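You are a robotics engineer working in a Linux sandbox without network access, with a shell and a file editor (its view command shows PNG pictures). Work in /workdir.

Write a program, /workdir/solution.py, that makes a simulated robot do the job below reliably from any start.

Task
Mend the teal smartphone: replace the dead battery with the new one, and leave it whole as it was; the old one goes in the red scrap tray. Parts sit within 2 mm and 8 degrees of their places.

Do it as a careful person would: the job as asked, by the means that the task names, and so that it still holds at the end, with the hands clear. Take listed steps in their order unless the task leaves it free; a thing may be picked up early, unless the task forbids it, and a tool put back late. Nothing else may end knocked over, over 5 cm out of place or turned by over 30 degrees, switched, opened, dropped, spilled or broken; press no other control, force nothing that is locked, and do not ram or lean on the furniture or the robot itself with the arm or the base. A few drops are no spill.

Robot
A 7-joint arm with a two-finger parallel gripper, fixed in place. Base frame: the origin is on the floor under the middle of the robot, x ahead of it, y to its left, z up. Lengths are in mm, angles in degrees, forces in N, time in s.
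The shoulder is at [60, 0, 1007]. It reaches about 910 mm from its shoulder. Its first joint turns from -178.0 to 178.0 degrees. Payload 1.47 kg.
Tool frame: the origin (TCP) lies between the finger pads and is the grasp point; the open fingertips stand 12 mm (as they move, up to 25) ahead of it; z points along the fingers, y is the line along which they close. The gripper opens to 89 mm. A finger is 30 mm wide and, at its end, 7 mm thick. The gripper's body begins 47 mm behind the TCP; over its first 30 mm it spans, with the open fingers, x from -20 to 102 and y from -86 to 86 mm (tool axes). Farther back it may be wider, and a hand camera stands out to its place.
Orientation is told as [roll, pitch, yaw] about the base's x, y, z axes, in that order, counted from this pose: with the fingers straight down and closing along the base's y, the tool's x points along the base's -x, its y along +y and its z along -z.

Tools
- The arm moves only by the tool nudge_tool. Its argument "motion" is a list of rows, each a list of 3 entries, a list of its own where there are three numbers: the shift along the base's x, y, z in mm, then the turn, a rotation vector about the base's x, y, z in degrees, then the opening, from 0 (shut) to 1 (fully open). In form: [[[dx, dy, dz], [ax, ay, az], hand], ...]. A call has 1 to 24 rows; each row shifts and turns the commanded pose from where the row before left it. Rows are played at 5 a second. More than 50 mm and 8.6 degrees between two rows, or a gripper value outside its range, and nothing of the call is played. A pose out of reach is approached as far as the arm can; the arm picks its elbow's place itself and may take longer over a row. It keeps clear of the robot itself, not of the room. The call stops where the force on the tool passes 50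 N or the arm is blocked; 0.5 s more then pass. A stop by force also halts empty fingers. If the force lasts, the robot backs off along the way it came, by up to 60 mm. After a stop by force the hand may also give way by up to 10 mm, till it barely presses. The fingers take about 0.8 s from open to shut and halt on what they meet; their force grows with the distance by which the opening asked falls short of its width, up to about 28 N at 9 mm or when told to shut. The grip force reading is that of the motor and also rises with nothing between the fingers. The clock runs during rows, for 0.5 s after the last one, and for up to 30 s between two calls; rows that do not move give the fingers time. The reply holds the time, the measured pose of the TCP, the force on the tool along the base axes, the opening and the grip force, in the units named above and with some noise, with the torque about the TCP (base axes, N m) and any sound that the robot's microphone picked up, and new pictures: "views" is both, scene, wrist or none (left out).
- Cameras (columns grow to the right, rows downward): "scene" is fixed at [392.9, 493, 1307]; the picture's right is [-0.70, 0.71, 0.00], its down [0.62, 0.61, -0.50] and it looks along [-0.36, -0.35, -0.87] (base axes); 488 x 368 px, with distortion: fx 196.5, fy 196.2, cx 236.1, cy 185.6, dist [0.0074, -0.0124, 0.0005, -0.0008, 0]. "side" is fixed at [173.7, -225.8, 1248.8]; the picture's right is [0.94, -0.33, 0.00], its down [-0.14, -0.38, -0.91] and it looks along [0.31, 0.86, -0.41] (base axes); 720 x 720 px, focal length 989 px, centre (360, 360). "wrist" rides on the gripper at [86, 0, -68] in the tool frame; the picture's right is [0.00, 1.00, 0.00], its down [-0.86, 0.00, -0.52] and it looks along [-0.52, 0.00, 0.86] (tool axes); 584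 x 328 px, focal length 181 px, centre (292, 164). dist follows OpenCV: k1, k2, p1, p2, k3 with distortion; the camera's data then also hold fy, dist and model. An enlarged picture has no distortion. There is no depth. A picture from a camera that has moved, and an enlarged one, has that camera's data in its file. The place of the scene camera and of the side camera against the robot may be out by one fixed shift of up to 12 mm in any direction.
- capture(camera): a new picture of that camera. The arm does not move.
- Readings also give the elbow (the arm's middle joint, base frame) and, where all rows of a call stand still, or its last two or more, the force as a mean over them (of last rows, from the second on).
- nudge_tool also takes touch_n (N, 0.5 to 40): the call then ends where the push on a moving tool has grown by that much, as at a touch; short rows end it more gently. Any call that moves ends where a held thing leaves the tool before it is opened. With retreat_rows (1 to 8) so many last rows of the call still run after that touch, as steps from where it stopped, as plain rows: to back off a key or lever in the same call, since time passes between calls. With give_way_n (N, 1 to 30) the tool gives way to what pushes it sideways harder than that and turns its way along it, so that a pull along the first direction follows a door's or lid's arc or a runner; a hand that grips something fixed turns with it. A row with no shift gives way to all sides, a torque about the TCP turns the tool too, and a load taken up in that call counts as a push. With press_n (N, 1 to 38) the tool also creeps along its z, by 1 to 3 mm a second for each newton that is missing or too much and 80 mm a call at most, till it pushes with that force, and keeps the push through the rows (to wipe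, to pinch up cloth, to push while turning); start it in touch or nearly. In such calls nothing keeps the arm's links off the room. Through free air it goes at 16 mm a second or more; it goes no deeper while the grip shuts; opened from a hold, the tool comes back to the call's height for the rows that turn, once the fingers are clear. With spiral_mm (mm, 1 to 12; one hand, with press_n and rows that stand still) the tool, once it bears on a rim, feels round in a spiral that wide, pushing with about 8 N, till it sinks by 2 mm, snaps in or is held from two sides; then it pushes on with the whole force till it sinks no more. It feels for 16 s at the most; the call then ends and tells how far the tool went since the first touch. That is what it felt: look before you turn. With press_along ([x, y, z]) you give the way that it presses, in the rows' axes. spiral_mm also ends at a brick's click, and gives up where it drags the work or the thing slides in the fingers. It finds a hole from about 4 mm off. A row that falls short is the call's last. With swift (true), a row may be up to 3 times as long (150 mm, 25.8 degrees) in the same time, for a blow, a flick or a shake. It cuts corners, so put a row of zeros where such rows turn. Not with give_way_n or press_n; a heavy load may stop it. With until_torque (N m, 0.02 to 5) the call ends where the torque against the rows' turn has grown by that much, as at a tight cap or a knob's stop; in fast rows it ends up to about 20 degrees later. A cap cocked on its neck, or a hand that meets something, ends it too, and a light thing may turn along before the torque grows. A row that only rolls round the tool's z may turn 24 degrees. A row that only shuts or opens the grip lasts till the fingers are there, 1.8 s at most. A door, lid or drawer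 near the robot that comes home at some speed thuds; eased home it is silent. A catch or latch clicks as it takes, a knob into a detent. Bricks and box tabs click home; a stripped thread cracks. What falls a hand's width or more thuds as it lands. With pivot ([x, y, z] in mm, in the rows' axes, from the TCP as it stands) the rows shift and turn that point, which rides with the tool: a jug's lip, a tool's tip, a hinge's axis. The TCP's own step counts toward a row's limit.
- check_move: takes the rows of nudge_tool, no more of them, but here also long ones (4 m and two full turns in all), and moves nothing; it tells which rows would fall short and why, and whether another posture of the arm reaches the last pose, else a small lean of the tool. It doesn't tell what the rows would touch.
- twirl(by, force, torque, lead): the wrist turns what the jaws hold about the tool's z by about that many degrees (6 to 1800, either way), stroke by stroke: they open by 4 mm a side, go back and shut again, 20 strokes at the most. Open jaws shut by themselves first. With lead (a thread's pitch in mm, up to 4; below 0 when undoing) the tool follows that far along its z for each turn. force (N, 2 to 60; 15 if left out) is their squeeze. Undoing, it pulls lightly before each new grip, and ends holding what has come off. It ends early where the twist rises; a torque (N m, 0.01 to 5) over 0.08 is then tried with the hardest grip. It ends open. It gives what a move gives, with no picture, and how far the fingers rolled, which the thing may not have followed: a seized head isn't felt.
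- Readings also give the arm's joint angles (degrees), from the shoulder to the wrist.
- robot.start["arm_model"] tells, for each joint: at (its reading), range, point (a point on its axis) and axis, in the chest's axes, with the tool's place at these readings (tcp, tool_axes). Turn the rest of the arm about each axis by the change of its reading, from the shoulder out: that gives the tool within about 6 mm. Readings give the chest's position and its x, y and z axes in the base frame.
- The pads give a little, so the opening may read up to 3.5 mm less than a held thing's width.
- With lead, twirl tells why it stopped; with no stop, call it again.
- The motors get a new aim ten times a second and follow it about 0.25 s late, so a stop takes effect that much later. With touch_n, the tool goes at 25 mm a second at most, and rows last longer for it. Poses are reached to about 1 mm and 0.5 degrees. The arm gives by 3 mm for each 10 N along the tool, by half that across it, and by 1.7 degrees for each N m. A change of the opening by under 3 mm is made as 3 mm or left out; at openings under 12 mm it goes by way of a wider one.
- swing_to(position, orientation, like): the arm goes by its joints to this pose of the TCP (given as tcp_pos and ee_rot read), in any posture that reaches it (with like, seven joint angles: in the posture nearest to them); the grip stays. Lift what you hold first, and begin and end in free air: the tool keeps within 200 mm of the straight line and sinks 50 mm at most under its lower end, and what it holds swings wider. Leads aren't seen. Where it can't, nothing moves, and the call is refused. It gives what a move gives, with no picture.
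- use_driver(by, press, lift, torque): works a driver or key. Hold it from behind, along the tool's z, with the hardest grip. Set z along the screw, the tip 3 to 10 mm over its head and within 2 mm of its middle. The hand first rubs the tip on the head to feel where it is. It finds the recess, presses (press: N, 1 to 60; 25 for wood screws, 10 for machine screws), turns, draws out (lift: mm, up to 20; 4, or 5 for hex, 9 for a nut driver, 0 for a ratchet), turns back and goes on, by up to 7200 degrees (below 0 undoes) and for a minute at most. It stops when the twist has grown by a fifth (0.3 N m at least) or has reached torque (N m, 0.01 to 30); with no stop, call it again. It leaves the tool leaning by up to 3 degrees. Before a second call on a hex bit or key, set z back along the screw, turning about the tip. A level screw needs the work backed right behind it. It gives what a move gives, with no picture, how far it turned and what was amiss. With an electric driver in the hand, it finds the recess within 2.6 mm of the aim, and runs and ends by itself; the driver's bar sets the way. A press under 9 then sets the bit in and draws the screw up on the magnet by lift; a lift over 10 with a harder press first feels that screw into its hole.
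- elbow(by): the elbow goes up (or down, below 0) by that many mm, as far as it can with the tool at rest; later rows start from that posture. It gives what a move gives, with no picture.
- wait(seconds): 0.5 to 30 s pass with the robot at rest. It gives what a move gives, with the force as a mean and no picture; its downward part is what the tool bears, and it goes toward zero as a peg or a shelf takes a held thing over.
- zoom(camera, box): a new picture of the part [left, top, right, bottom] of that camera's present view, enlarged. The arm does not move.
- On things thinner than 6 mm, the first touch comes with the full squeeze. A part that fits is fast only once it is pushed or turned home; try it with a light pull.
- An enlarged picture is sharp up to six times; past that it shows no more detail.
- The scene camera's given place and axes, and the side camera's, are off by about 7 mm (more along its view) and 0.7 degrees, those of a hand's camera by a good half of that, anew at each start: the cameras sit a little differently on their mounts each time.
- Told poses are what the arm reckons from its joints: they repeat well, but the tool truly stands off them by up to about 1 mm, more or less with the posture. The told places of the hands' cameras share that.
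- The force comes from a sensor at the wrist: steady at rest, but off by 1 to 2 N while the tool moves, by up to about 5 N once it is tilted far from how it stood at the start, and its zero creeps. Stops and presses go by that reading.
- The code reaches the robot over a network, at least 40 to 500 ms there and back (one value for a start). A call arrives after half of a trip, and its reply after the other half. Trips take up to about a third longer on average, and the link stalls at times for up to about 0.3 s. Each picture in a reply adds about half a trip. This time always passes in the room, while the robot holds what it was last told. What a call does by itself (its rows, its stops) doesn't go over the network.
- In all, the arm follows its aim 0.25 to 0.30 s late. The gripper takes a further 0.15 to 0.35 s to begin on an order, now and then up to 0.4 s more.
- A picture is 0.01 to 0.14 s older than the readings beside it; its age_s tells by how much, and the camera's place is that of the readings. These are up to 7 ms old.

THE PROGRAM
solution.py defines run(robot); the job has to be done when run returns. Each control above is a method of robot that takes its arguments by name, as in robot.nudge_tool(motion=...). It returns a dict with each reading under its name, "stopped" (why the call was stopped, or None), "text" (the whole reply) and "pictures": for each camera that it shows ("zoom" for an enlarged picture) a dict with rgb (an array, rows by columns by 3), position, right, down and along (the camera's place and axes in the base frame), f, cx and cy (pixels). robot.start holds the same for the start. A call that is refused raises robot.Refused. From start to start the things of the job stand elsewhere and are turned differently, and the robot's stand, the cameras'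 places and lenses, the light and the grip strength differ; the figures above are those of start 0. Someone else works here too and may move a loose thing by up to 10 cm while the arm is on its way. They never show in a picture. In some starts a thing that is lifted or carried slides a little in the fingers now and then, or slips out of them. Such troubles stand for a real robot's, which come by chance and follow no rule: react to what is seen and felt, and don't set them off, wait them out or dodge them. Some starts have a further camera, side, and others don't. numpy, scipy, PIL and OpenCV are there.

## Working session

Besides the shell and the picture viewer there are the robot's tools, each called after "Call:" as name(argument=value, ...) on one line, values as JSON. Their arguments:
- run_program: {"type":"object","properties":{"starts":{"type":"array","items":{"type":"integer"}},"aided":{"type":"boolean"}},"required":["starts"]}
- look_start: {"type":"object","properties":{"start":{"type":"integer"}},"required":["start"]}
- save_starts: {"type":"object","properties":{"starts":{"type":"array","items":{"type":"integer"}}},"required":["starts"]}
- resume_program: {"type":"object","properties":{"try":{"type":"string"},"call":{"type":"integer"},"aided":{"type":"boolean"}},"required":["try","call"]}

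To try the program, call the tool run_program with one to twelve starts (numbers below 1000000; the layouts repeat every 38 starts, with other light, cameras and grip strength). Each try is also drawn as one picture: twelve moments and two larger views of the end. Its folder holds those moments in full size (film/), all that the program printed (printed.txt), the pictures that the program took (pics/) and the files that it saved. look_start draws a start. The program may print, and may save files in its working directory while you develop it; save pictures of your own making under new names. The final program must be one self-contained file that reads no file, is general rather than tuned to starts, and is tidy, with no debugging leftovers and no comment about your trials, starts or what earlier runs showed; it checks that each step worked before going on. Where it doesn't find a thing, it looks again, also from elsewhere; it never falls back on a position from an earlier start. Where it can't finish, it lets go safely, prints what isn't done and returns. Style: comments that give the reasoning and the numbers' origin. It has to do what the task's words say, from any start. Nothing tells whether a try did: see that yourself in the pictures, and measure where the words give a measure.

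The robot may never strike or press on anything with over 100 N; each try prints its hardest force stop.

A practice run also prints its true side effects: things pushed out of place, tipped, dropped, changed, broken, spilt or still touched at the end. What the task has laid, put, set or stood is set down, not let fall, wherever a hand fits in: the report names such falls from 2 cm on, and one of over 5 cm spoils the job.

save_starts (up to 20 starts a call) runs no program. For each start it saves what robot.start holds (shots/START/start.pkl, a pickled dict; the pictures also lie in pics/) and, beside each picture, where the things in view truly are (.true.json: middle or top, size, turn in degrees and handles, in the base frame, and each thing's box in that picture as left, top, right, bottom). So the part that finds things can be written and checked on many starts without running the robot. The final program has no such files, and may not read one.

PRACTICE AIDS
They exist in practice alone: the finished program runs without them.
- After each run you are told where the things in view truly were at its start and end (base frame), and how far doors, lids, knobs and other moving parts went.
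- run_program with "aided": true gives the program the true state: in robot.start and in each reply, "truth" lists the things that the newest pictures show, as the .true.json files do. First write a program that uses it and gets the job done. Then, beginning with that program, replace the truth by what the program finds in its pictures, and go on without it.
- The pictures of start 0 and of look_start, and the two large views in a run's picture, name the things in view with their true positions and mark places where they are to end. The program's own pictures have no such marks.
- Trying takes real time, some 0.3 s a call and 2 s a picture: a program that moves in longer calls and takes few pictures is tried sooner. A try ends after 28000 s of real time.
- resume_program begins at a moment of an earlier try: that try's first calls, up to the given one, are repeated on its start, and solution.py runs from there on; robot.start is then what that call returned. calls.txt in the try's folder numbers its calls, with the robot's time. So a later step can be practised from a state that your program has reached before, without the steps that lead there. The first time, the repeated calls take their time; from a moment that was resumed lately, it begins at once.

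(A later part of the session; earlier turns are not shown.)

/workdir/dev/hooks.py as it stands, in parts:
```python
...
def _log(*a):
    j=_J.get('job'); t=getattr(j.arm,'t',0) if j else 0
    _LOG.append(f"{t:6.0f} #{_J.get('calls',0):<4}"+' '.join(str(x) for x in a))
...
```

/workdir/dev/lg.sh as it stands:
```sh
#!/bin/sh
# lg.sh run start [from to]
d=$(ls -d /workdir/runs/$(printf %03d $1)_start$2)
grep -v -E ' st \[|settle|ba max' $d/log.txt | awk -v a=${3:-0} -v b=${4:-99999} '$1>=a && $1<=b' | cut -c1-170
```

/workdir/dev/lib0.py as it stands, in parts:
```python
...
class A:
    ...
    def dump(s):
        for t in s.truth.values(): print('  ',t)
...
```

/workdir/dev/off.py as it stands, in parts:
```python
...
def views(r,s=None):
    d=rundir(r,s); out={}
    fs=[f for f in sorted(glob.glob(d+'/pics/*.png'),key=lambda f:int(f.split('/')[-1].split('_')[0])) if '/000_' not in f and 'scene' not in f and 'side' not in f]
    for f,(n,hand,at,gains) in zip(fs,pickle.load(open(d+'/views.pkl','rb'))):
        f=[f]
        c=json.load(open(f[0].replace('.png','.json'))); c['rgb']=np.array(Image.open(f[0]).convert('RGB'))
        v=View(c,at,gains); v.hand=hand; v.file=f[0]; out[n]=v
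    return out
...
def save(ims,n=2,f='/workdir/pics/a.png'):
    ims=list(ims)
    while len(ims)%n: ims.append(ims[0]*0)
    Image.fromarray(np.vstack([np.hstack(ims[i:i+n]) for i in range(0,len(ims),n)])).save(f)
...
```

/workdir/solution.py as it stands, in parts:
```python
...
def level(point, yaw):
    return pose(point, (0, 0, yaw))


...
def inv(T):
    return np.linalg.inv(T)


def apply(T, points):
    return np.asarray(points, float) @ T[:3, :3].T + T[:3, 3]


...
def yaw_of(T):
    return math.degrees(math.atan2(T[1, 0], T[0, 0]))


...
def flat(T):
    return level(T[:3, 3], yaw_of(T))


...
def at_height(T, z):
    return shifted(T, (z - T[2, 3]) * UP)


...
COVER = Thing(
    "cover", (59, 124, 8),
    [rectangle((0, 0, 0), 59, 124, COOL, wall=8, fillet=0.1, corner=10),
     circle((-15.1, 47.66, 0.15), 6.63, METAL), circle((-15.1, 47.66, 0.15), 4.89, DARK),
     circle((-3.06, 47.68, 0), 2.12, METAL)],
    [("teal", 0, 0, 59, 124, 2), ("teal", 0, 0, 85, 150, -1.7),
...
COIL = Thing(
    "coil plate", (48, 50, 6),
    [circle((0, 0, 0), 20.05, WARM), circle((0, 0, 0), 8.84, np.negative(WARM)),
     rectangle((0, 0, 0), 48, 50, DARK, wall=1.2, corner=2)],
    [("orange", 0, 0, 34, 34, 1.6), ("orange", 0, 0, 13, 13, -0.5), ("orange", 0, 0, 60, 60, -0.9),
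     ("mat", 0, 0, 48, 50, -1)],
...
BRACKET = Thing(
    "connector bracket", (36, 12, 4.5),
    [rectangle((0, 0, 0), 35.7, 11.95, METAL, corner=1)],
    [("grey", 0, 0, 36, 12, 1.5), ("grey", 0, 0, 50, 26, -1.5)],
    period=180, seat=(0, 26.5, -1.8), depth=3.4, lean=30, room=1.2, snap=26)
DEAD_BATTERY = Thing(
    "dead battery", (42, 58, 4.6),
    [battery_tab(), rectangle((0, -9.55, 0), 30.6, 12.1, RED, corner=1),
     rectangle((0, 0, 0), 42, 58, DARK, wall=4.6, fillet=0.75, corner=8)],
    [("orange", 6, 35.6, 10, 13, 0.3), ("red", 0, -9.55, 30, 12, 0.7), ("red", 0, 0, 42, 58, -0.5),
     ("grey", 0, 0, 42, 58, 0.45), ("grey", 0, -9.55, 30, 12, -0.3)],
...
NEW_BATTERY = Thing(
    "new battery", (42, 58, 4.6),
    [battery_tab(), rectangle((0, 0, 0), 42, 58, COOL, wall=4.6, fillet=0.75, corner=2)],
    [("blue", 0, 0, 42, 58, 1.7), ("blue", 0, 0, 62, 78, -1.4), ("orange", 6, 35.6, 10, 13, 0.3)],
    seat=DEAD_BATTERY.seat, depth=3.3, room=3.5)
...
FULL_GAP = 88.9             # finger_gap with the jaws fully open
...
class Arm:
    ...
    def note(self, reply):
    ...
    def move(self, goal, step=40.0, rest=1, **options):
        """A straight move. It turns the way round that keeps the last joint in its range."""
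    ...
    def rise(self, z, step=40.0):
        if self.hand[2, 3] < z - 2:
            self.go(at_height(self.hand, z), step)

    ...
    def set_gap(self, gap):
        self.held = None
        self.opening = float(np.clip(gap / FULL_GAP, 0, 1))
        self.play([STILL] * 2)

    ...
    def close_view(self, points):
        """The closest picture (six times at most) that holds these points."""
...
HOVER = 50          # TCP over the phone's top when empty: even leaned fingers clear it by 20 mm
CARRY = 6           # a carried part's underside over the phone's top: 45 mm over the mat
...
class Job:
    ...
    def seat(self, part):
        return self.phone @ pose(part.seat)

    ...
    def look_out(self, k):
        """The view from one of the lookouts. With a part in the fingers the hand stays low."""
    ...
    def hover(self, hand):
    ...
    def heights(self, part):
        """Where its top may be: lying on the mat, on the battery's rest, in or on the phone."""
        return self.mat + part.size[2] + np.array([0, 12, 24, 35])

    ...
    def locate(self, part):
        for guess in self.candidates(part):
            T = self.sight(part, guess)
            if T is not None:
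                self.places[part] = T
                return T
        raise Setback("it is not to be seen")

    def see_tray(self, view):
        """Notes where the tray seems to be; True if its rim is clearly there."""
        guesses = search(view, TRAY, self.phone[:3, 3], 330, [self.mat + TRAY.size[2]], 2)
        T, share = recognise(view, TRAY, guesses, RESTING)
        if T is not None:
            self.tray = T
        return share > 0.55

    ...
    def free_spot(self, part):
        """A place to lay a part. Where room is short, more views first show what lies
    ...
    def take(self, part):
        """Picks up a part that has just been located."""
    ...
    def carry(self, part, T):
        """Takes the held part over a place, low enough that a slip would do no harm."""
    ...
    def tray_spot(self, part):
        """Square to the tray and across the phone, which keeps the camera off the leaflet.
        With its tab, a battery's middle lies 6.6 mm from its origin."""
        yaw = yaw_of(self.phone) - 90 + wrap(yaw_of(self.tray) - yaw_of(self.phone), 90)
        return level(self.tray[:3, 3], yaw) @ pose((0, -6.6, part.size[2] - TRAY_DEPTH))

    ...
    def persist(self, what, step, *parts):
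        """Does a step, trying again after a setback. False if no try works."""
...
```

Call:
run_program(starts=[3,4,5,7,8,9,11,12,13,14,15,16])

```text
start 3: the program ran to its end; ended at 251 s after 191 calls; force stops 0; side effects: none; picture: runs/026_start3/film.png
truly, at the start (base frame, mm): new battery middle [334.0, 414.0, 754.0], turned 34.0 degrees; smartphone cover middle [424.0, 580.0, 775.0], turned 45.0 degrees; red scrap tray top [272.0, 513.0, 744.0], turned 45.0 degrees; battery rest middle [337.0, 408.0, 746.0], turned 34.0 degrees
truly, at the end (base frame, mm): new battery middle [334.0, 414.0, 754.0], turned 34.0 degrees; coil plate middle [383.0, 335.0, 743.0], turned 45.0 degrees; connector bracket middle [387.0, 491.0, 742.0], turned 46.0 degrees; smartphone cover middle [463.0, 429.0, 744.0], turned -44.0 degrees; dead battery middle [373.0, 533.0, 748.0], turned 18.0 degrees; red scrap tray top [274.0, 515.0, 744.0], turned 46.0 degrees; scrap tray middle [274.0, 515.0, 752.0], turned 46.0 degrees; battery rest middle [337.0, 408.0, 746.0], turned 34.0 degrees; smartphone leaflet middle [286.0, 830.0, 873.0], turned 43.0 degrees; polishing cloth middle [652.0, 831.0, 758.0], its own corners [[708.0, 819.0, 741.0], [695.0, 898.0, 751.0], [525.0, 826.0, 741.0], [667.0, 770.0, 741.0]], 24% lying open
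Setback (put the dead battery in the scrap tray): it slipped out of the fingers | Setback (put the dead battery in the scrap tray): something is in the fingers' way | Setback (put the dead battery in the scrap tray): something is in the fingers' way | Setback (put the dead battery in the scrap tray): something is in the fingers' way | Setback (put the dead battery in the scrap tray): something is in the fingers' way | Setback (put the dead battery in the scrap tray): something is in the fingers' way | Not done: put the dead battery in the scrap tray; fit the new battery; refit the connector bracket; refit the coil plate; refit the cover cpu 14

start 4: the program ran to its end; ended at 479 s after 361 calls; force stops 0; side effects: none; picture: runs/026_start4/film.png
truly, at the start (base frame, mm): new battery middle [370.0, 330.0, 754.0], turned 76.0 degrees; smartphone cover middle [424.0, 509.0, 775.0], turned 45.0 degrees; red scrap tray top [272.0, 442.0, 744.0], turned 45.0 degrees; scrap tray middle [272.0, 442.0, 752.0], turned 45.0 degrees; smartphone leaflet middle [239.0, 681.0, 873.0], turned 40.0 degrees; battery rest middle [376.0, 328.0, 746.0], turned 76.0 degrees; door lever middle [-200.0, 467.0, 1021.0], turned to -0.0 degrees (shut 0.0, open 40.0)
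truly, at the end (base frame, mm): new battery middle [428.0, 506.0, 773.0], turned 45.0 degrees; smartphone cover middle [424.0, 509.0, 775.0], turned 45.0 degrees; dead battery middle [279.0, 449.0, 746.0], turned -45.0 degrees; red scrap tray top [272.0, 442.0, 744.0], turned 45.0 degrees; scrap tray middle [272.0, 442.0, 752.0], turned 45.0 degrees; battery rest middle [376.0, 328.0, 746.0], turned 76.0 degrees; smartphone leaflet middle [239.0, 681.0, 873.0], turned 40.0 degrees; polishing cloth middle [652.0, 760.0, 758.0], its own corners [[708.0, 748.0, 741.0], [695.0, 827.0, 751.0], [525.0, 755.0, 741.0], [667.0, 699.0, 741.0]], 24% lying open
truly, parts that move: door lever turns from 0 (shut) to 40 (open) degrees: -0 at the start, -0 to -0 on the way, -0 at the end
Setback (refit the connector bracket): it sits askew in the fingers cpu 13

start 5: the program ran to its end; ended at 419 s after 322 calls; force stops 0; side effects: none; picture: runs/026_start5/film.png
truly, at the start (base frame, mm): new battery middle [317.0, 319.0, 754.0], turned 59.0 degrees; smartphone cover middle [353.0, 509.0, 775.0], turned 45.0 degrees; red scrap tray top [201.0, 442.0, 744.0], turned 45.0 degrees; scrap tray middle [201.0, 442.0, 752.0], turned 45.0 degrees; battery rest middle [323.0, 316.0, 746.0], turned 59.0 degrees; smartphone leaflet middle [198.0, 722.0, 873.0], turned 49.0 degrees
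truly, at the end (base frame, mm): new battery middle [358.0, 505.0, 773.0], turned 45.0 degrees; smartphone cover middle [353.0, 509.0, 775.0], turned 45.0 degrees; dead battery middle [208.0, 449.0, 746.0], turned -45.0 degrees; red scrap tray top [201.0, 442.0, 744.0], turned 45.0 degrees; scrap tray middle [201.0, 442.0, 752.0], turned 45.0 degrees; battery rest middle [323.0, 316.0, 746.0], turned 59.0 degrees; smartphone leaflet middle [198.0, 722.0, 873.0], turned 49.0 degrees; polishing cloth middle [582.0, 760.0, 758.0], its own corners [[637.0, 748.0, 741.0], [625.0, 827.0, 751.0], [454.0, 755.0, 741.0], [596.0, 699.0, 741.0]], 24% lying open
 cpu 12

start 7: the program ran to its end; ended at 596 s after 363 calls; force stops 0; side effects: none; picture: runs/026_start7/film.png
truly, at the start (base frame, mm): new battery middle [382.0, 293.0, 754.0], turned 46.0 degrees; smartphone cover middle [460.0, 474.0, 775.0], turned 45.0 degrees; red scrap tray top [308.0, 407.0, 744.0], turned 45.0 degrees; battery rest middle [387.0, 289.0, 746.0], turned 46.0 degrees; scrap tray middle [308.0, 407.0, 752.0], turned 45.0 degrees
truly, at the end (base frame, mm): new battery middle [464.0, 470.0, 773.0], turned 45.0 degrees; smartphone cover middle [460.0, 474.0, 775.0], turned 45.0 degrees; dead battery middle [314.0, 413.0, 746.0], turned -45.0 degrees; red scrap tray top [308.0, 407.0, 744.0], turned 45.0 degrees; scrap tray middle [308.0, 407.0, 752.0], turned 45.0 degrees; battery rest middle [387.0, 289.0, 746.0], turned 46.0 degrees; smartphone leaflet middle [242.0, 629.0, 873.0], turned 49.0 degrees; polishing cloth middle [688.0, 725.0, 758.0], its own corners [[743.0, 713.0, 741.0], [731.0, 792.0, 751.0], [561.0, 720.0, 741.0], [702.0, 664.0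, 741.0]], 24% lying open
Setback (fit the new battery): it slipped out of the fingers cpu 13

start 8: the program ran to its end; ended at 297 s after 191 calls; force stops 0; side effects: none; picture: runs/026_start8/film.png
truly, at the start (base frame, mm): new battery middle [233.0, 279.0, 754.0], turned 26.0 degrees; smartphone cover middle [318.0, 474.0, 775.0], turned 45.0 degrees; red scrap tray top [166.0, 407.0, 744.0], turned 45.0 degrees; battery rest middle [236.0, 274.0, 746.0], turned 26.0 degrees; scrap tray middle [166.0, 407.0, 752.0], turned 45.0 degrees
truly, at the end (base frame, mm): new battery middle [233.0, 279.0, 754.0], turned 26.0 degrees; coil plate middle [285.0, 375.0, 743.0], turned 45.0 degrees; connector bracket middle [318.0, 390.0, 742.0], turned 117.0 degrees; smartphone cover middle [389.0, 548.0, 744.0], turned 45.0 degrees; dead battery middle [322.0, 470.0, 773.0], turned 45.0 degrees; red scrap tray top [166.0, 407.0, 744.0], turned 45.0 degrees; scrap tray middle [166.0, 407.0, 752.0], turned 45.0 degrees; smartphone leaflet middle [160.0, 653.0, 873.0], turned 44.0 degrees; door lever middle [-307.0, 432.0, 1021.0], turned to -0.0 degrees (shut 0.0, open 40.0); battery rest middle [236.0, 274.0, 746.0], turned 26.0 degrees
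truly, parts that move: door lever turns from 0 (shut) to 40 (open) degrees: -0 at the start, -0 to -0 on the way, -0 at the end
Setback (take out the connector bracket): it slipped out of the fingers | Setback (take out the connector bracket): the fingers did not close on it | Setback (take out the connector bracket): the fingers did not close on it | Setback (take out the connector bracket): the fingers did not close on it | Setback (take out the connector bracket): the fingers did not close on it | Setback (take out the connector bracket): the fingers did not close on it | Not done: take out the connector bracket; put the dead battery in the scrap tray; fit the new battery; refit the connector bracket; refit the coil plate; refit the cover cpu 12

start 9: the program ran to its end; ended at 480 s after 364 calls; force stops 0; side effects: none; picture: runs/026_start9/film.png
truly, at the start (base frame, mm): new battery middle [288.0, 306.0, 754.0], turned 47.0 degrees; smartphone cover middle [353.0, 509.0, 775.0], turned 45.0 degrees; red scrap tray top [201.0, 442.0, 744.0], turned 45.0 degrees; scrap tray middle [201.0, 442.0, 752.0], turned 45.0 degrees; smartphone leaflet middle [177.0, 683.0, 873.0], turned 46.0 degrees; battery rest middle [293.0, 301.0, 746.0], turned 47.0 degrees
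truly, at the end (base frame, mm): new battery middle [357.0, 505.0, 773.0], turned 45.0 degrees; smartphone cover middle [353.0, 509.0, 775.0], turned 45.0 degrees; dead battery middle [208.0, 448.0, 746.0], turned -45.0 degrees; red scrap tray top [201.0, 442.0, 744.0], turned 45.0 degrees; scrap tray middle [201.0, 442.0, 752.0], turned 45.0 degrees; smartphone leaflet middle [177.0, 683.0, 873.0], turned 46.0 degrees; battery rest middle [293.0, 301.0, 746.0], turned 47.0 degrees; polishing cloth middle [582.0, 760.0, 758.0], its own corners [[637.0, 748.0, 741.0], [625.0, 827.0, 751.0], [454.0, 755.0, 741.0], [596.0, 699.0, 741.0]], 24% lying open
Setback (refit the coil plate): the fingers did not close on it cpu 13

start 11: the program ran to its end; ended at 450 s after 336 calls; force stops 0; side effects: none; picture: runs/026_start11/film.png
truly, at the start (base frame, mm): new battery middle [335.0, 300.0, 754.0], turned 45.0 degrees; smartphone cover middle [353.0, 438.0, 775.0], turned 45.0 degrees; red scrap tray top [201.0, 371.0, 744.0], turned 45.0 degrees; battery rest middle [339.0, 295.0, 746.0], turned 45.0 degrees
truly, at the end (base frame, mm): new battery middle [357.0, 435.0, 773.0], turned 45.0 degrees; smartphone cover middle [353.0, 438.0, 775.0], turned 45.0 degrees; dead battery middle [209.0, 378.0, 746.0], turned -45.0 degrees; red scrap tray top [201.0, 371.0, 744.0], turned 45.0 degrees; battery rest middle [339.0, 295.0, 746.0], turned 45.0 degrees; scrap tray middle [201.0, 371.0, 752.0], turned 45.0 degrees; smartphone leaflet middle [152.0, 578.0, 873.0], turned 49.0 degrees; polishing cloth middle [582.0, 689.0, 758.0], its own corners [[637.0, 677.0, 741.0], [625.0, 756.0, 751.0], [454.0, 685.0, 741.0], [596.0, 628.0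, 741.0]], 24% lying open
 cpu 14

start 12: the program ran to its end; ended at 437 s after 347 calls; force stops 0; side effects: none; picture: runs/026_start12/film.png
truly, at the start (base frame, mm): new battery middle [392.0, 358.0, 754.0], turned 23.0 degrees; smartphone cover middle [424.0, 509.0, 775.0], turned 45.0 degrees; red scrap tray top [272.0, 442.0, 744.0], turned 45.0 degrees; battery rest middle [394.0, 352.0, 746.0], turned 23.0 degrees; scrap tray middle [272.0, 442.0, 752.0], turned 45.0 degrees
truly, at the end (base frame, mm): new battery middle [428.0, 506.0, 773.0], turned 45.0 degrees; smartphone cover middle [424.0, 509.0, 775.0], turned 45.0 degrees; dead battery middle [277.0, 447.0, 746.0], turned -45.0 degrees; red scrap tray top [272.0, 442.0, 744.0], turned 45.0 degrees; battery rest middle [394.0, 352.0, 746.0], turned 23.0 degrees; scrap tray middle [272.0, 442.0, 752.0], turned 45.0 degrees; smartphone leaflet middle [222.0, 690.0, 873.0], turned 49.0 degrees; polishing cloth middle [652.0, 760.0, 758.0], its own corners [[708.0, 748.0, 741.0], [695.0, 827.0, 751.0], [525.0, 755.0, 741.0], [667.0, 699.0, 741.0]], 24% lying open
 cpu 12

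start 13: the program ran to its end; ended at 504 s after 348 calls; force stops 0; side effects: none; picture: runs/026_start13/film.png
truly, at the start (base frame, mm): new battery middle [319.0, 409.0, 754.0], turned 18.0 degrees; smartphone cover middle [353.0, 580.0, 775.0], turned 45.0 degrees; red scrap tray top [229.0, 506.0, 744.0], turned 122.0 degrees; scrap tray middle [229.0, 506.0, 752.0], turned 122.0 degrees; battery rest middle [321.0, 402.0, 746.0], turned 18.0 degrees; door lever middle [-271.0, 538.0, 1021.0], turned to -0.0 degrees (shut 0.0, open 40.0)
truly, at the end (base frame, mm): new battery middle [357.0, 576.0, 773.0], turned 45.0 degrees; smartphone cover middle [353.0, 580.0, 775.0], turned 45.0 degrees; dead battery middle [232.0, 508.0, 746.0], turned -58.0 degrees; red scrap tray top [229.0, 506.0, 744.0], turned 122.0 degrees; scrap tray middle [229.0, 506.0, 752.0], turned 122.0 degrees; battery rest middle [321.0, 402.0, 746.0], turned 18.0 degrees; smartphone leaflet middle [157.0, 757.0, 873.0], turned 46.0 degrees; polishing cloth middle [582.0, 831.0, 758.0], its own corners [[637.0, 819.0, 741.0], [625.0, 898.0, 751.0], [454.0, 826.0, 741.0], [596.0, 770.0, 741.0]], 24% lying open
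truly, parts that move: door lever turns from 0 (shut) to 40 (open) degrees: -0 at the start, -0 to -0 on the way, -0 at the end
 cpu 16

start 14: the program ran to its end; ended at 302 s after 240 calls; force stops 0; side effects: none; picture: runs/026_start14/film.png
truly, at the start (base frame, mm): new battery middle [431.0, 366.0, 754.0], turned 66.0 degrees; smartphone cover middle [424.0, 509.0, 775.0], turned 45.0 degrees; red scrap tray top [272.0, 442.0, 744.0], turned 45.0 degrees; scrap tray middle [272.0, 442.0, 752.0], turned 45.0 degrees; battery rest middle [437.0, 363.0, 746.0], turned 66.0 degrees; smartphone leaflet middle [229.0, 671.0, 873.0], turned 49.0 degrees; door lever middle [-200.0, 467.0, 1021.0], turned to -0.0 degrees (shut 0.0, open 40.0)
truly, at the end (base frame, mm): new battery middle [428.0, 505.0, 773.0], turned 45.0 degrees; coil plate middle [555.0, 471.0, 743.0], turned 60.0 degrees; connector bracket middle [356.0, 418.0, 742.0], turned 47.0 degrees; smartphone cover middle [346.0, 310.0, 744.0], turned 45.0 degrees; dead battery middle [276.0, 448.0, 746.0], turned -44.0 degrees; red scrap tray top [272.0, 443.0, 744.0], turned 45.0 degrees; scrap tray middle [272.0, 443.0, 752.0], turned 45.0 degrees; battery rest middle [437.0, 363.0, 746.0], turned 66.0 degrees; smartphone leaflet middle [229.0, 671.0, 873.0], turned 49.0 degrees
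truly, parts that move: door lever turns from 0 (shut) to 40 (open) degrees: -0 at the start, -0 to -0 on the way, -0 at the end
Setback (refit the connector bracket): the fingers did not close on it | Setback (refit the connector bracket): something is in the fingers' way | Setback (refit the connector bracket): something is in the fingers' way | Setback (refit the connector bracket): something is in the fingers' way | Setback (refit the connector bracket): something is in the fingers' way | Setback (refit the connector bracket): something is in the fingers' way | Not done: refit the connector bracket; refit the coil plate; refit the cover cpu 11

start 15: the program ran to its end; ended at 448 s after 348 calls; force stops 0; side effects: none; picture: runs/026_start15/film.png
truly, at the start (base frame, mm): new battery middle [251.0, 314.0, 754.0], turned 28.0 degrees; smartphone cover middle [354.0, 509.0, 775.0], turned 45.0 degrees; red scrap tray top [202.0, 442.0, 744.0], turned 45.0 degrees; scrap tray middle [202.0, 442.0, 752.0], turned 45.0 degrees; smartphone leaflet middle [170.0, 700.0, 873.0], turned 41.0 degrees; battery rest middle [254.0, 309.0, 746.0], turned 28.0 degrees; door lever middle [-271.0, 467.0, 1021.0], turned to -0.0 degrees (shut 0.0, open 40.0)
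truly, at the end (base frame, mm): new battery middle [357.0, 505.0, 773.0], turned 45.0 degrees; smartphone cover middle [354.0, 509.0, 775.0], turned 45.0 degrees; dead battery middle [208.0, 448.0, 746.0], turned -45.0 degrees; red scrap tray top [202.0, 442.0, 744.0], turned 45.0 degrees; scrap tray middle [202.0, 442.0, 752.0], turned 45.0 degrees; smartphone leaflet middle [170.0, 700.0, 873.0], turned 41.0 degrees; battery rest middle [254.0, 309.0, 746.0], turned 28.0 degrees; polishing cloth middle [582.0, 760.0, 758.0], its own corners [[637.0, 748.0, 741.0], [625.0, 827.0, 751.0], [455.0, 755.0, 741.0], [597.0, 699.0, 741.0]], 24% lying open
truly, parts that move: door lever turns from 0 (shut) to 40 (open) degrees: -0 at the start, -0 to -0 on the way, -0 at the end
Setback (refit the cover): it sits askew in the fingers cpu 12

start 16: the program ran to its end; ended at 472 s after 375 calls; force stops 0; side effects: none; picture: runs/026_start16/film.png
truly, at the start (base frame, mm): new battery middle [294.0, 369.0, 754.0], turned 46.0 degrees; smartphone cover middle [353.0, 580.0, 775.0], turned 45.0 degrees; red scrap tray top [227.0, 517.0, 744.0], turned 31.0 degrees; battery rest middle [299.0, 365.0, 746.0], turned 46.0 degrees; scrap tray middle [227.0, 517.0, 752.0], turned 31.0 degrees
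truly, at the end (base frame, mm): new battery middle [357.0, 576.0, 773.0], turned 45.0 degrees; smartphone cover middle [353.0, 580.0, 775.0], turned 45.0 degrees; dead battery middle [237.0, 523.0, 746.0], turned -59.0 degrees; red scrap tray top [227.0, 517.0, 744.0], turned 31.0 degrees; scrap tray middle [227.0, 517.0, 752.0], turned 31.0 degrees; smartphone leaflet middle [150.0, 744.0, 873.0], turned 45.0 degrees; battery rest middle [299.0, 365.0, 746.0], turned 46.0 degrees; polishing cloth middle [582.0, 831.0, 758.0], its own corners [[637.0, 819.0, 741.0], [625.0, 898.0, 751.0], [454.0, 826.0, 741.0], [596.0, 770.0, 741.0]], 24% lying open
Setback (refit the connector bracket): it sits askew in the fingers cpu 11
```

```bash
cd /workdir; echo 3; dev/lg.sh 26 3 130 200; echo 8; dev/lg.sh 26 8 120 230; echo 14; dev/lg.sh 26 14 | grep -E 'bracket|spot for' ; echo 7;  dev/lg.sh 26 7 | grep -E 'new batt|STOP'; echo 9; dev/lg.sh 26 9 | grep -E 'coil'; echo 4;  dev/lg.sh 26 4 | grep -E 'bracket'; echo 15; dev/lg.sh 26 15 | grep -E 'cover'| tail -12; echo 16; dev/lg.sh 26 16 | grep -E 'bracket'|tail -12
```

```text
3
   134 #105 heard pop
   135 #106 picked connector bracket [ 0.09  0.03  0.33 -0.   -0.09 -0.13] 36.0
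   138 #109 grip connector bracket [-0.14 -0.21  0.33 -0.13 -0.07 -0.18] [0.87] 36.0
   148 #115 released connector bracket [-90.11 -36.36 -34.5    0.     0.     0.24]
   152 #119 sight connector bracket [-89.77 -36.43 -34.48  -0.    -0.     0.58] [1.0, 1.0]
   152 #119 >> Done: take out the connector bracket
   155 #122 tray True [-153.63   59.76  -14.     -0.01   -0.      0.19] (1.0, 1.0, 4, 0.36)
   157 #124 sight dead battery [ -0.17 -12.82  -3.62  -0.04  -0.    -0.04] (0.76, 0.82, 23, 0.67)
   173 #136 picked dead battery [-0.2   0.43 -0.4   0.06 -0.1   0.24] 42.0
   176 #138 STOP stopped in row 5: the held thing left the tool; the commanded pose is now the measured one
   176 #138 >> Setback (put the dead battery in the scrap tray): it slipped out of the fingers
   178 #141 tray True [-153.16   59.63  -14.     -0.01   -0.      0.26] (1.0, 1.0, 4, 0.01)
   184 #146 sight dead battery [-72.39  -3.27 -30.35  -1.52 -10.14 -27.14] (0.17, 0.62, 47, 0.48)
   192 #150 >> Setback (put the dead battery in the scrap tray): something is in the fingers' way
   195 #153 tray True [-153.16   58.88  -14.     -0.01    0.      0.44] (1.0, 1.0, 4, 0.08)
   199 #156 sight dead battery [-72.6   -3.5  -30.33  -1.54 -10.14 -27.23] (0.59, 0.66, 23, 0.44)
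8
   121 #85  released coil plate [-93.39 -47.77 -33.     0.     0.     0.1 ]
   126 #89  sight coil plate [-93.27 -47.34 -33.08   0.11   0.     0.14] [0.91, 0.91]
   126 #89  >> Done: take out the coil plate
   128 #91  spot for connector bracket [ -58.  -114.   -34.5    0.     0.     0. ]
   130 #93  sight connector bracket [ 0.09 26.72 -1.78 -0.   -0.   -0.02] [0.87, 0.92]
   142 #101 heard pop
   142 #101 picked connector bracket [ 0.76 -0.04 -0.28 -0.   -0.    0.17] 36.0
   146 #103 STOP stopped in row 8: the held thing left the tool; the commanded pose is now the measured one
   146 #103 >> Setback (take out the connector bracket): it slipped out of the fingers
   152 #107 spot for connector bracket [ 92.  -92.  -34.5   0.    0.    0. ]
   157 #110 sight connector bracket None (0.0, 0.13, 13, 0.11)
   174 #118 sight connector bracket [-264.04  192.69   -5.21   -0.02   -0.03   89.95] (0.32, 0.63, 34, 0.55)
   186 #125 >> Setback (take out the connector bracket): the fingers did not close on it
   192 #128 spot for connector bracket [ -58.  -114.   -34.5    0.     0.     0. ]
   198 #131 sight connector bracket [-264.45  192.69   -5.22   -0.03   -0.04   89.9 ] (0.63, 0.63, 17, 0.61)
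   209 #137 >> Setback (take out the connector bracket): the fingers did not close on it
   215 #140 spot for connector bracket [ -58.  -114.   -34.5    0.     0.     0. ]
   222 #143 sight connector bracket [-263.85  192.69   -5.23   -0.04   -0.05   89.97] (0.63, 0.63, 17, 0.53)
14
    31 #25  spot for cover [-196.  -86.  -31.    0.    0.   -0.]
    67 #54  spot for coil plate [  66. -120.  -33.    0.    0.   15.]
   100 #81  spot for connector bracket [-90.  -36.  -34.5   0.    0.   -0. ]
   102 #83  sight connector bracket [-0.11 26.95 -1.79  0.01  0.   -0.08] [0.92, 0.92]
   119 #99  picked connector bracket [ 0.14 -0.72  0.03 -0.09 -0.17 -0.13] 35.9
   122 #102 grip connector bracket [ 0.15 -1.07  0.1  -0.12 -0.16 -0.15] [0.89] 35.9
   130 #107 released connector bracket [-89.34 -36.16 -34.5    0.     0.     0.31]
   134 #111 sight connector bracket [-89.24 -35.92 -34.5    0.01   0.     0.32] [1.0, 1.0]
   134 #111 >> Done: take out the connector bracket
   229 #187 sight connector bracket [-89.5  -35.86 -34.5    0.02   0.     0.38] [1.0, 1.0]
   242 #196 >> Setback (refit the connector bracket): the fingers did not close on it
   247 #202 sight connector bracket [-113.21  -16.93  -34.48    0.      0.02    2.35] (0.0, 1.0, 11, 1.0)
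   254 #206 >> Setback (refit the connector bracket): something is in the fingers' way
   258 #210 sight connector bracket [-113.08  -16.73  -34.47    0.01    0.02    2.31] [1.0, 1.0]
   266 #214 >> Setback (refit the connector bracket): something is in the fingers' way
   270 #218 sight connector bracket [-113.26  -16.97  -34.47    0.01    0.02    2.29] [1.0, 1.0]
   277 #222 >> Setback (refit the connector bracket): something is in the fingers' way
   281 #226 sight connector bracket [-113.27  -16.77  -34.46    0.02    0.02    2.29] [1.0, 1.0]
   288 #230 >> Setback (refit the connector bracket): something is in the fingers' way
   292 #234 sight connector bracket [-113.08  -16.93  -34.46    0.02    0.02    2.31] [1.0, 1.0]
   301 #239 >> Setback (refit the connector bracket): something is in the fingers' way
   301 #239 >> Not done: refit the connector bracket; refit the coil plate; refit the cover
7
   238 #138 sight new battery [-181.79  -80.68  -22.59   -0.07   -0.03    0.98] (0.35, 0.96, 16, 0.96)
   260 #152 picked new battery [ 0.12  0.14 -0.17 -0.17 -0.13 -0.28] 42.1
   262 #153 STOP stopped in row 3: the held thing left the tool; the commanded pose is now the measured one
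   262 #153 >> Setback (fit the new battery): it slipped out of the fingers
   270 #159 sight new battery [-171.14  -80.5   -22.54   -0.09   -0.      1.1 ] (0.01, 0.96, 16, 0.96)
   290 #171 picked new battery [ 0.13  0.23  0.18  0.31 -0.2  -0.17] 42.1
   294 #175 grip new battery [ 0.09 -0.14  0.37  0.03 -0.36 -0.19] (0.74, 0.74, 31, 0.29) 42.1
   326 #195 released new battery [ -0.47 -12.73  -3.6    0.     0.    -0.03]
   331 #199 sight new battery [ -0.18 -12.96  -3.57  -0.03  -0.    -0.1 ] [0.85, 0.85]
   344 #206 >> Done: fit the new battery
9
    75 #55  spot for coil plate [-96. -48. -33.   0.   0.   0.]
    77 #57  sight coil plate [  0.03 -12.11  -1.96   0.09  -0.01  -0.11] [0.83, 0.83]
    93 #69  picked coil plate [ 0.43 -0.01 -0.71 -0.11  0.39  0.12] 48.0
    96 #72  grip coil plate [ 0.09 -0.58 -0.52  0.14  0.33 -0.14] [0.9] 48.0
   105 #77  released coil plate [-95.5  -47.42 -33.     0.     0.     0.23]
   109 #81  sight coil plate [-95.12 -47.18 -33.03   0.09  -0.01   0.03] [0.92, 0.92]
   109 #81  >> Done: take out the coil plate
   322 #243 sight coil plate [-95.38 -47.39 -33.07   0.16  -0.03   0.02] [0.92, 0.92]
   337 #253 >> Setback (refit the coil plate): the fingers did not close on it
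   341 #257 sight coil plate None [0.0, 0.0]
   346 #261 sight coil plate [ -90.86 -147.01  -33.      0.06   -0.      0.08] [0.91, 0.91]
   361 #271 picked coil plate [ 0.54  0.01 -0.14  0.06 -0.2   0.01] 48.0
   365 #275 grip coil plate [ 0.11 -0.35  0.    0.29 -0.23 -0.21] (0.77, 0.79, 31, 0.16) 48.0
   390 #294 released coil plate [  0.32 -13.41  -1.9    0.     0.     0.16]
   394 #298 sight coil plate [  0.31 -13.3   -1.88   0.01   0.01  -0.11] (0.75, 0.76, 17, 0.32)
   405 #305 >> Done: refit the coil plate
4
   116 #89  spot for connector bracket [ 74.   -0.  -34.5  -0.   -0.  -90. ]
   118 #91  sight connector bracket [-0.49 26.44 -1.78 -0.01  0.    0.09] [0.92, 0.92]
   130 #101 picked connector bracket [-0.04  0.2  -0.37 -0.01  0.   -0.06] 35.9
   135 #104 grip connector bracket [-0.12  0.3  -0.28 -0.18 -0.01 -0.14] (0.84, 0.87, 31, 0.11) 35.9
   144 #109 released connector bracket [ 73.9    0.67 -34.5   -0.    -0.   -90.09]
   148 #113 sight connector bracket [ 74.1    0.64 -34.49   0.    -0.   -90.09] [1.0, 1.0]
   148 #113 >> Done: take out the connector bracket
   248 #187 sight connector bracket [ 74.16   0.78 -34.47   0.    -0.   -90.05] [1.0, 1.0]
   266 #202 picked connector bracket [-0.3  -0.16 -1.16  0.    0.    0.1 ] 35.9
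   270 #206 grip connector bracket [ -0.26  -0.55  -3.75 -13.96   0.     0.22] (0.68, 0.79, 31, 0.18) 35.9
   270 #206 >> Setback (refit the connector bracket): it sits askew in the fingers
   275 #209 grip connector bracket [ -0.27  -0.65  -3.8  -13.93   0.     0.22] (0.61, 0.68, 31, 0.0) 35.6
   284 #214 released connector bracket [ 74.18  -0.58 -34.5    0.     0.   -89.93]
   288 #218 sight connector bracket [ 74.55  -0.36 -34.49   0.     0.   -89.93] [1.0, 1.0]
   298 #223 sight connector bracket [ 74.72  -0.7  -34.47  -0.     0.   -89.93] [1.0, 1.0]
   309 #229 picked connector bracket [-0.1  -0.19 -0.26 -0.2   0.17 -0.09] 35.9
   313 #233 grip connector bracket [-0.12  0.24 -0.2  -0.44  0.19 -0.08] (0.79, 0.82, 31, 0.16) 35.9
   339 #255 released connector bracket [-0.47 26.68 -1.8   0.    0.    0.37]
   343 #259 sight connector bracket [-0.31 26.44 -1.78 -0.01  0.    0.59] [0.74, 0.82]
   353 #266 >> Done: refit the connector bracket
15
   367 #284 picked cover [-0.02  0.19  0.22  0.02 -0.12 -0.09] 58.7
   371 #289 grip cover [ 0.   -0.4   1.06 -0.09 -0.16 -0.08] [0.96] 58.7
   371 #289 >> Setback (refit the cover): it sits askew in the fingers
   373 #291 grip cover [-0.01 -0.38  1.07 -0.05 -0.18 -0.08] [0.96] 58.7
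   384 #297 released cover [104.     0.3  -31.     0.     0.     0.03]
   388 #301 sight cover [103.92   0.5  -31.01  -0.04  -0.01  -0.03] [0.93, 0.93]
   389 #303 sight cover [103.96   0.56 -31.    -0.1   -0.02  -0.01] [0.94, 0.94]
   400 #309 picked cover [-0.5  -0.13 -0.22  0.1   0.18 -0.12] 58.7
   405 #314 grip cover [-0.01 -0.39  0.01  0.23  0.06 -0.08] [0.96] 58.7
   434 #337 released cover [-0.14 -0.36  0.    0.    0.    0.13]
   437 #341 sight cover [-0.16 -0.16  0.06 -0.02 -0.    0.11] [0.94, 0.94]
   447 #347 >> Done: refit the cover
16
   263 #207 picked connector bracket [-0.54  0.03 -0.11  0.21  0.    0.09] 36.0
   267 #211 grip connector bracket [  0.04  -0.22  -2.65 -13.76  -0.02   0.24] (0.74, 0.84, 31, 0.13) 36.0
   267 #211 >> Setback (refit the connector bracket): it sits askew in the fingers
   271 #214 grip connector bracket [  0.13  -0.28  -2.72 -13.73  -0.02   0.29] [0.89] 36.0
   280 #219 released connector bracket [ -17.74 -144.12  -34.5     0.      0.     -0.21]
   284 #223 sight connector bracket [ -17.59 -143.09  -34.51    0.      0.     -0.52] [1.0, 1.0]
   285 #225 sight connector bracket [ -17.62 -142.95  -34.52    0.01    0.     -0.58] [1.0, 1.0]
   300 #236 picked connector bracket [ 0.42 -0.28  0.09  0.11  0.09  0.1 ] 36.0
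   304 #240 grip connector bracket [ 0.18 -0.65 -0.06  0.06  0.12  0.08] [0.87] 36.0
   330 #262 released connector bracket [-0.21 26.95 -1.8   0.    0.    0.3 ]
   334 #266 sight connector bracket [-0.21 26.76 -1.78  0.   -0.    0.34] [0.92, 0.92]
   344 #273 >> Done: refit the connector bracket
```

```bash
cd /workdir && cat > /tmp/u.py <<'EOF'
exec(open('/workdir/dev/off.py').read())
ims=[]
for s,n in ((3,141),(3,146),(8,107),(8,110),(14,202),(14,210),(4,206),(16,211)):
    V=views(26,s); k=max(k for k in V if k<=n); ims.append(np.clip(V[k].rgb*1.2,0,255).astype(np.uint8))
save(ims)
EOF
python3 /tmp/u.py
```

```text
(no output)
```

View /workdir/pics/a.png

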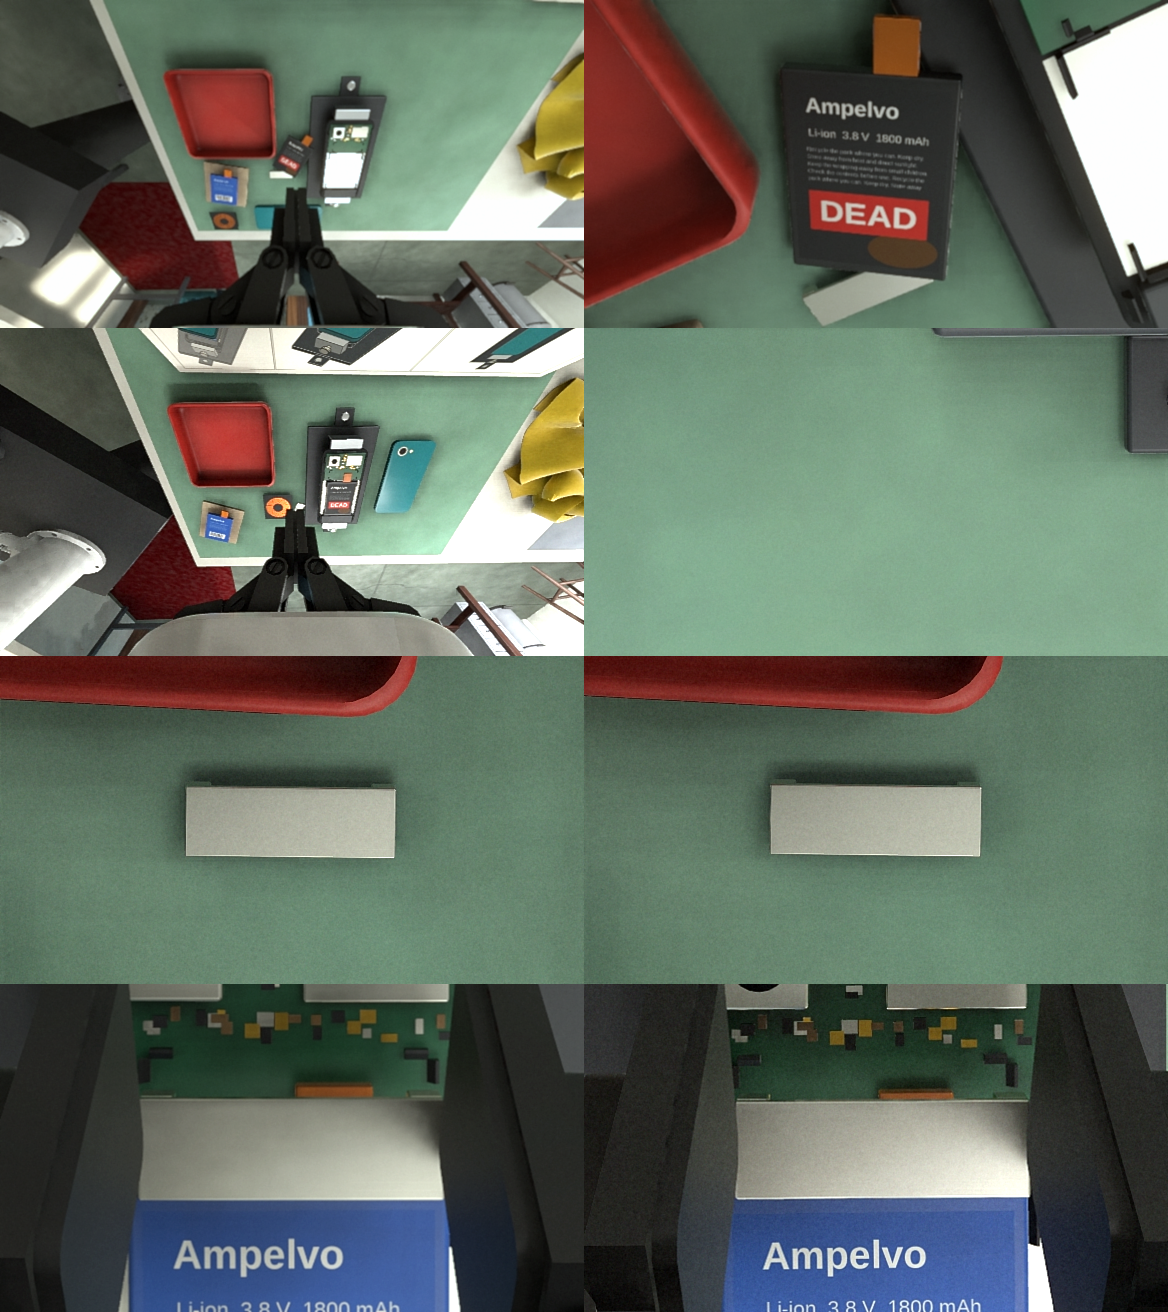

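```bash
cd /workdir && cat > dev/drops.py <<'EOF'

# ===== practice only: let go of parts on the way, to see how they land =====
import random, json
def _truth(part):
    key={'cover':'smartphone cover'}.get(part.name,part.name)
    return _J.get('truth',{}).get(key)
def _drop_on_way(job,part,T,rng):
    arm=job.arm; z=job.top+CARRY+part.size[2]
    arm.rise(arm.hand[2,3]+z-(arm.hand@job.grip)[2,3],20)
    goal=at_height(T,z)@inv(job.grip); play=arm.play; got=[]
    arm.play=lambda steps,**o: got.extend(steps) or True
    arm.move(goal,25); del arm.play
    k=rng.randrange(0,len(got)-1); op=(part.size[0]+5)/FULL_GAP
    rows=[[list(map(float,d)),list(map(float,w)),0.0 if i<k else op] for i,(d,w) in enumerate(got)][:k+4]
    arm.held=None; arm.opening=op
    arm.note(job.robot.nudge_tool(motion=rows[:24]))
    job.places[part]=at_height(flat(arm.hand@job.grip),job.heights(part)[0])
    return k,len(got)
def _run(robot):
    job=Job(robot); arm=job.arm
    rng=random.Random(str(robot.start['joint angles'])+SEED)
    job.persist('find',job.find_phone); job.persist('cal',job.calibrate)
    job.see_tray(job.look_out(0)); out=[]
    for part in (COVER,COIL,BRACKET,DEAD_BATTERY,NEW_BATTERY):
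        try:
            spot=job.tray_spot(part) if part is DEAD_BATTERY else job.seat(part) if part is NEW_BATTERY else job.free_spot(part)
            job.locate(part); job.take(part)
            back=part in (COVER,COIL,BRACKET) and rng.random()<.4
            if back: job.carry(part,spot); spot=job.seat(part)
            k=_drop_on_way(job,part,spot,rng)
            arm.rise(job.top+HOVER); arm.set_gap(FULL_GAP); _J['truth']={}
            ns=[]
            for i in range(2): job.look_out(i); ns.append(_J['calls'])
            t=_truth(part)
            if t:
                G=level(t['centre'],yaw_of(job.phone)); job.hover(G); arm.close_view(apply(G,[(x,y,0) for x in (-55,55) for y in (-55,55)])); ns.append(_J['calls'])
                job.places[part]=level(t['centre'],t['yaw'])
                _log('DROP',part.name,back,k,apply(inv(job.phone),t['centre']).round(),t['yaw'],t['tilt'],t['foot_top_z'])
            out.append((part.name,back,t,ns))
        except Setback as e: _log('fail',part.name,e); 
        if arm.held: break
    json.dump(out,open('drops.json','w'))
EOF
cat src/*.py dev/hooks.py > solution.py; echo "SEED='a'" >> solution.py; cat dev/drops.py >> solution.py; python3 -m py_compile solution.py
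```

```text
(no output)
```

Call:
run_program(starts=[2], aided=true)

```text
start 2: the program ran to its end; ended at 183 s after 153 calls; force stops 0; side effects: none; picture: runs/027_start2/film.png
truly, at the start (base frame, mm): new battery middle [277.0, 384.0, 754.0], turned 78.0 degrees; smartphone cover middle [318.0, 545.0, 775.0], turned 45.0 degrees; red scrap tray top [166.0, 477.0, 744.0], turned 45.0 degrees; door lever middle [-307.0, 502.0, 1021.0], turned to -0.0 degrees (shut 0.0, open 40.0); scrap tray middle [166.0, 477.0, 752.0], turned 45.0 degrees; door middle [-511.0, 298.0, 999.0], turned to 0.0 degrees (shut 0.0, open 100.0)
truly, at the end (base frame, mm): new battery middle [317.0, 512.0, 780.0], turned 47.0 degrees; coil plate middle [331.0, 518.0, 776.0], turned 35.0 degrees; connector bracket middle [276.0, 492.0, 742.0], turned -110.0 degrees; smartphone cover middle [370.0, 589.0, 749.0], turned 41.0 degrees; dead battery middle [322.0, 541.0, 773.0], turned 45.0 degrees; red scrap tray top [166.0, 477.0, 744.0], turned 45.0 degrees; battery rest middle [284.0, 383.0, 746.0], turned 78.0 degrees; scrap tray middle [166.0, 477.0, 752.0], turned 45.0 degrees; smartphone leaflet middle [175.0, 771.0, 873.0], turned 41.0 degrees; polishing cloth middle [546.0, 795.0, 758.0], its own corners [[602.0, 783.0, 741.0], [589.0, 862.0, 751.0], [419.0, 791.0, 741.0], [561.0, 734.0, 741.0]], 24% lying open
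truly, parts that move: door lever turns from 0 (shut) to 40 (open) degrees: -0 at the start, -0 to -0 on the way, -0 at the end; door turns from 0 (shut) to 100 (open) degrees: 0 at the start, 0 to 0 on the way, 0 at the end
 cpu 8
```

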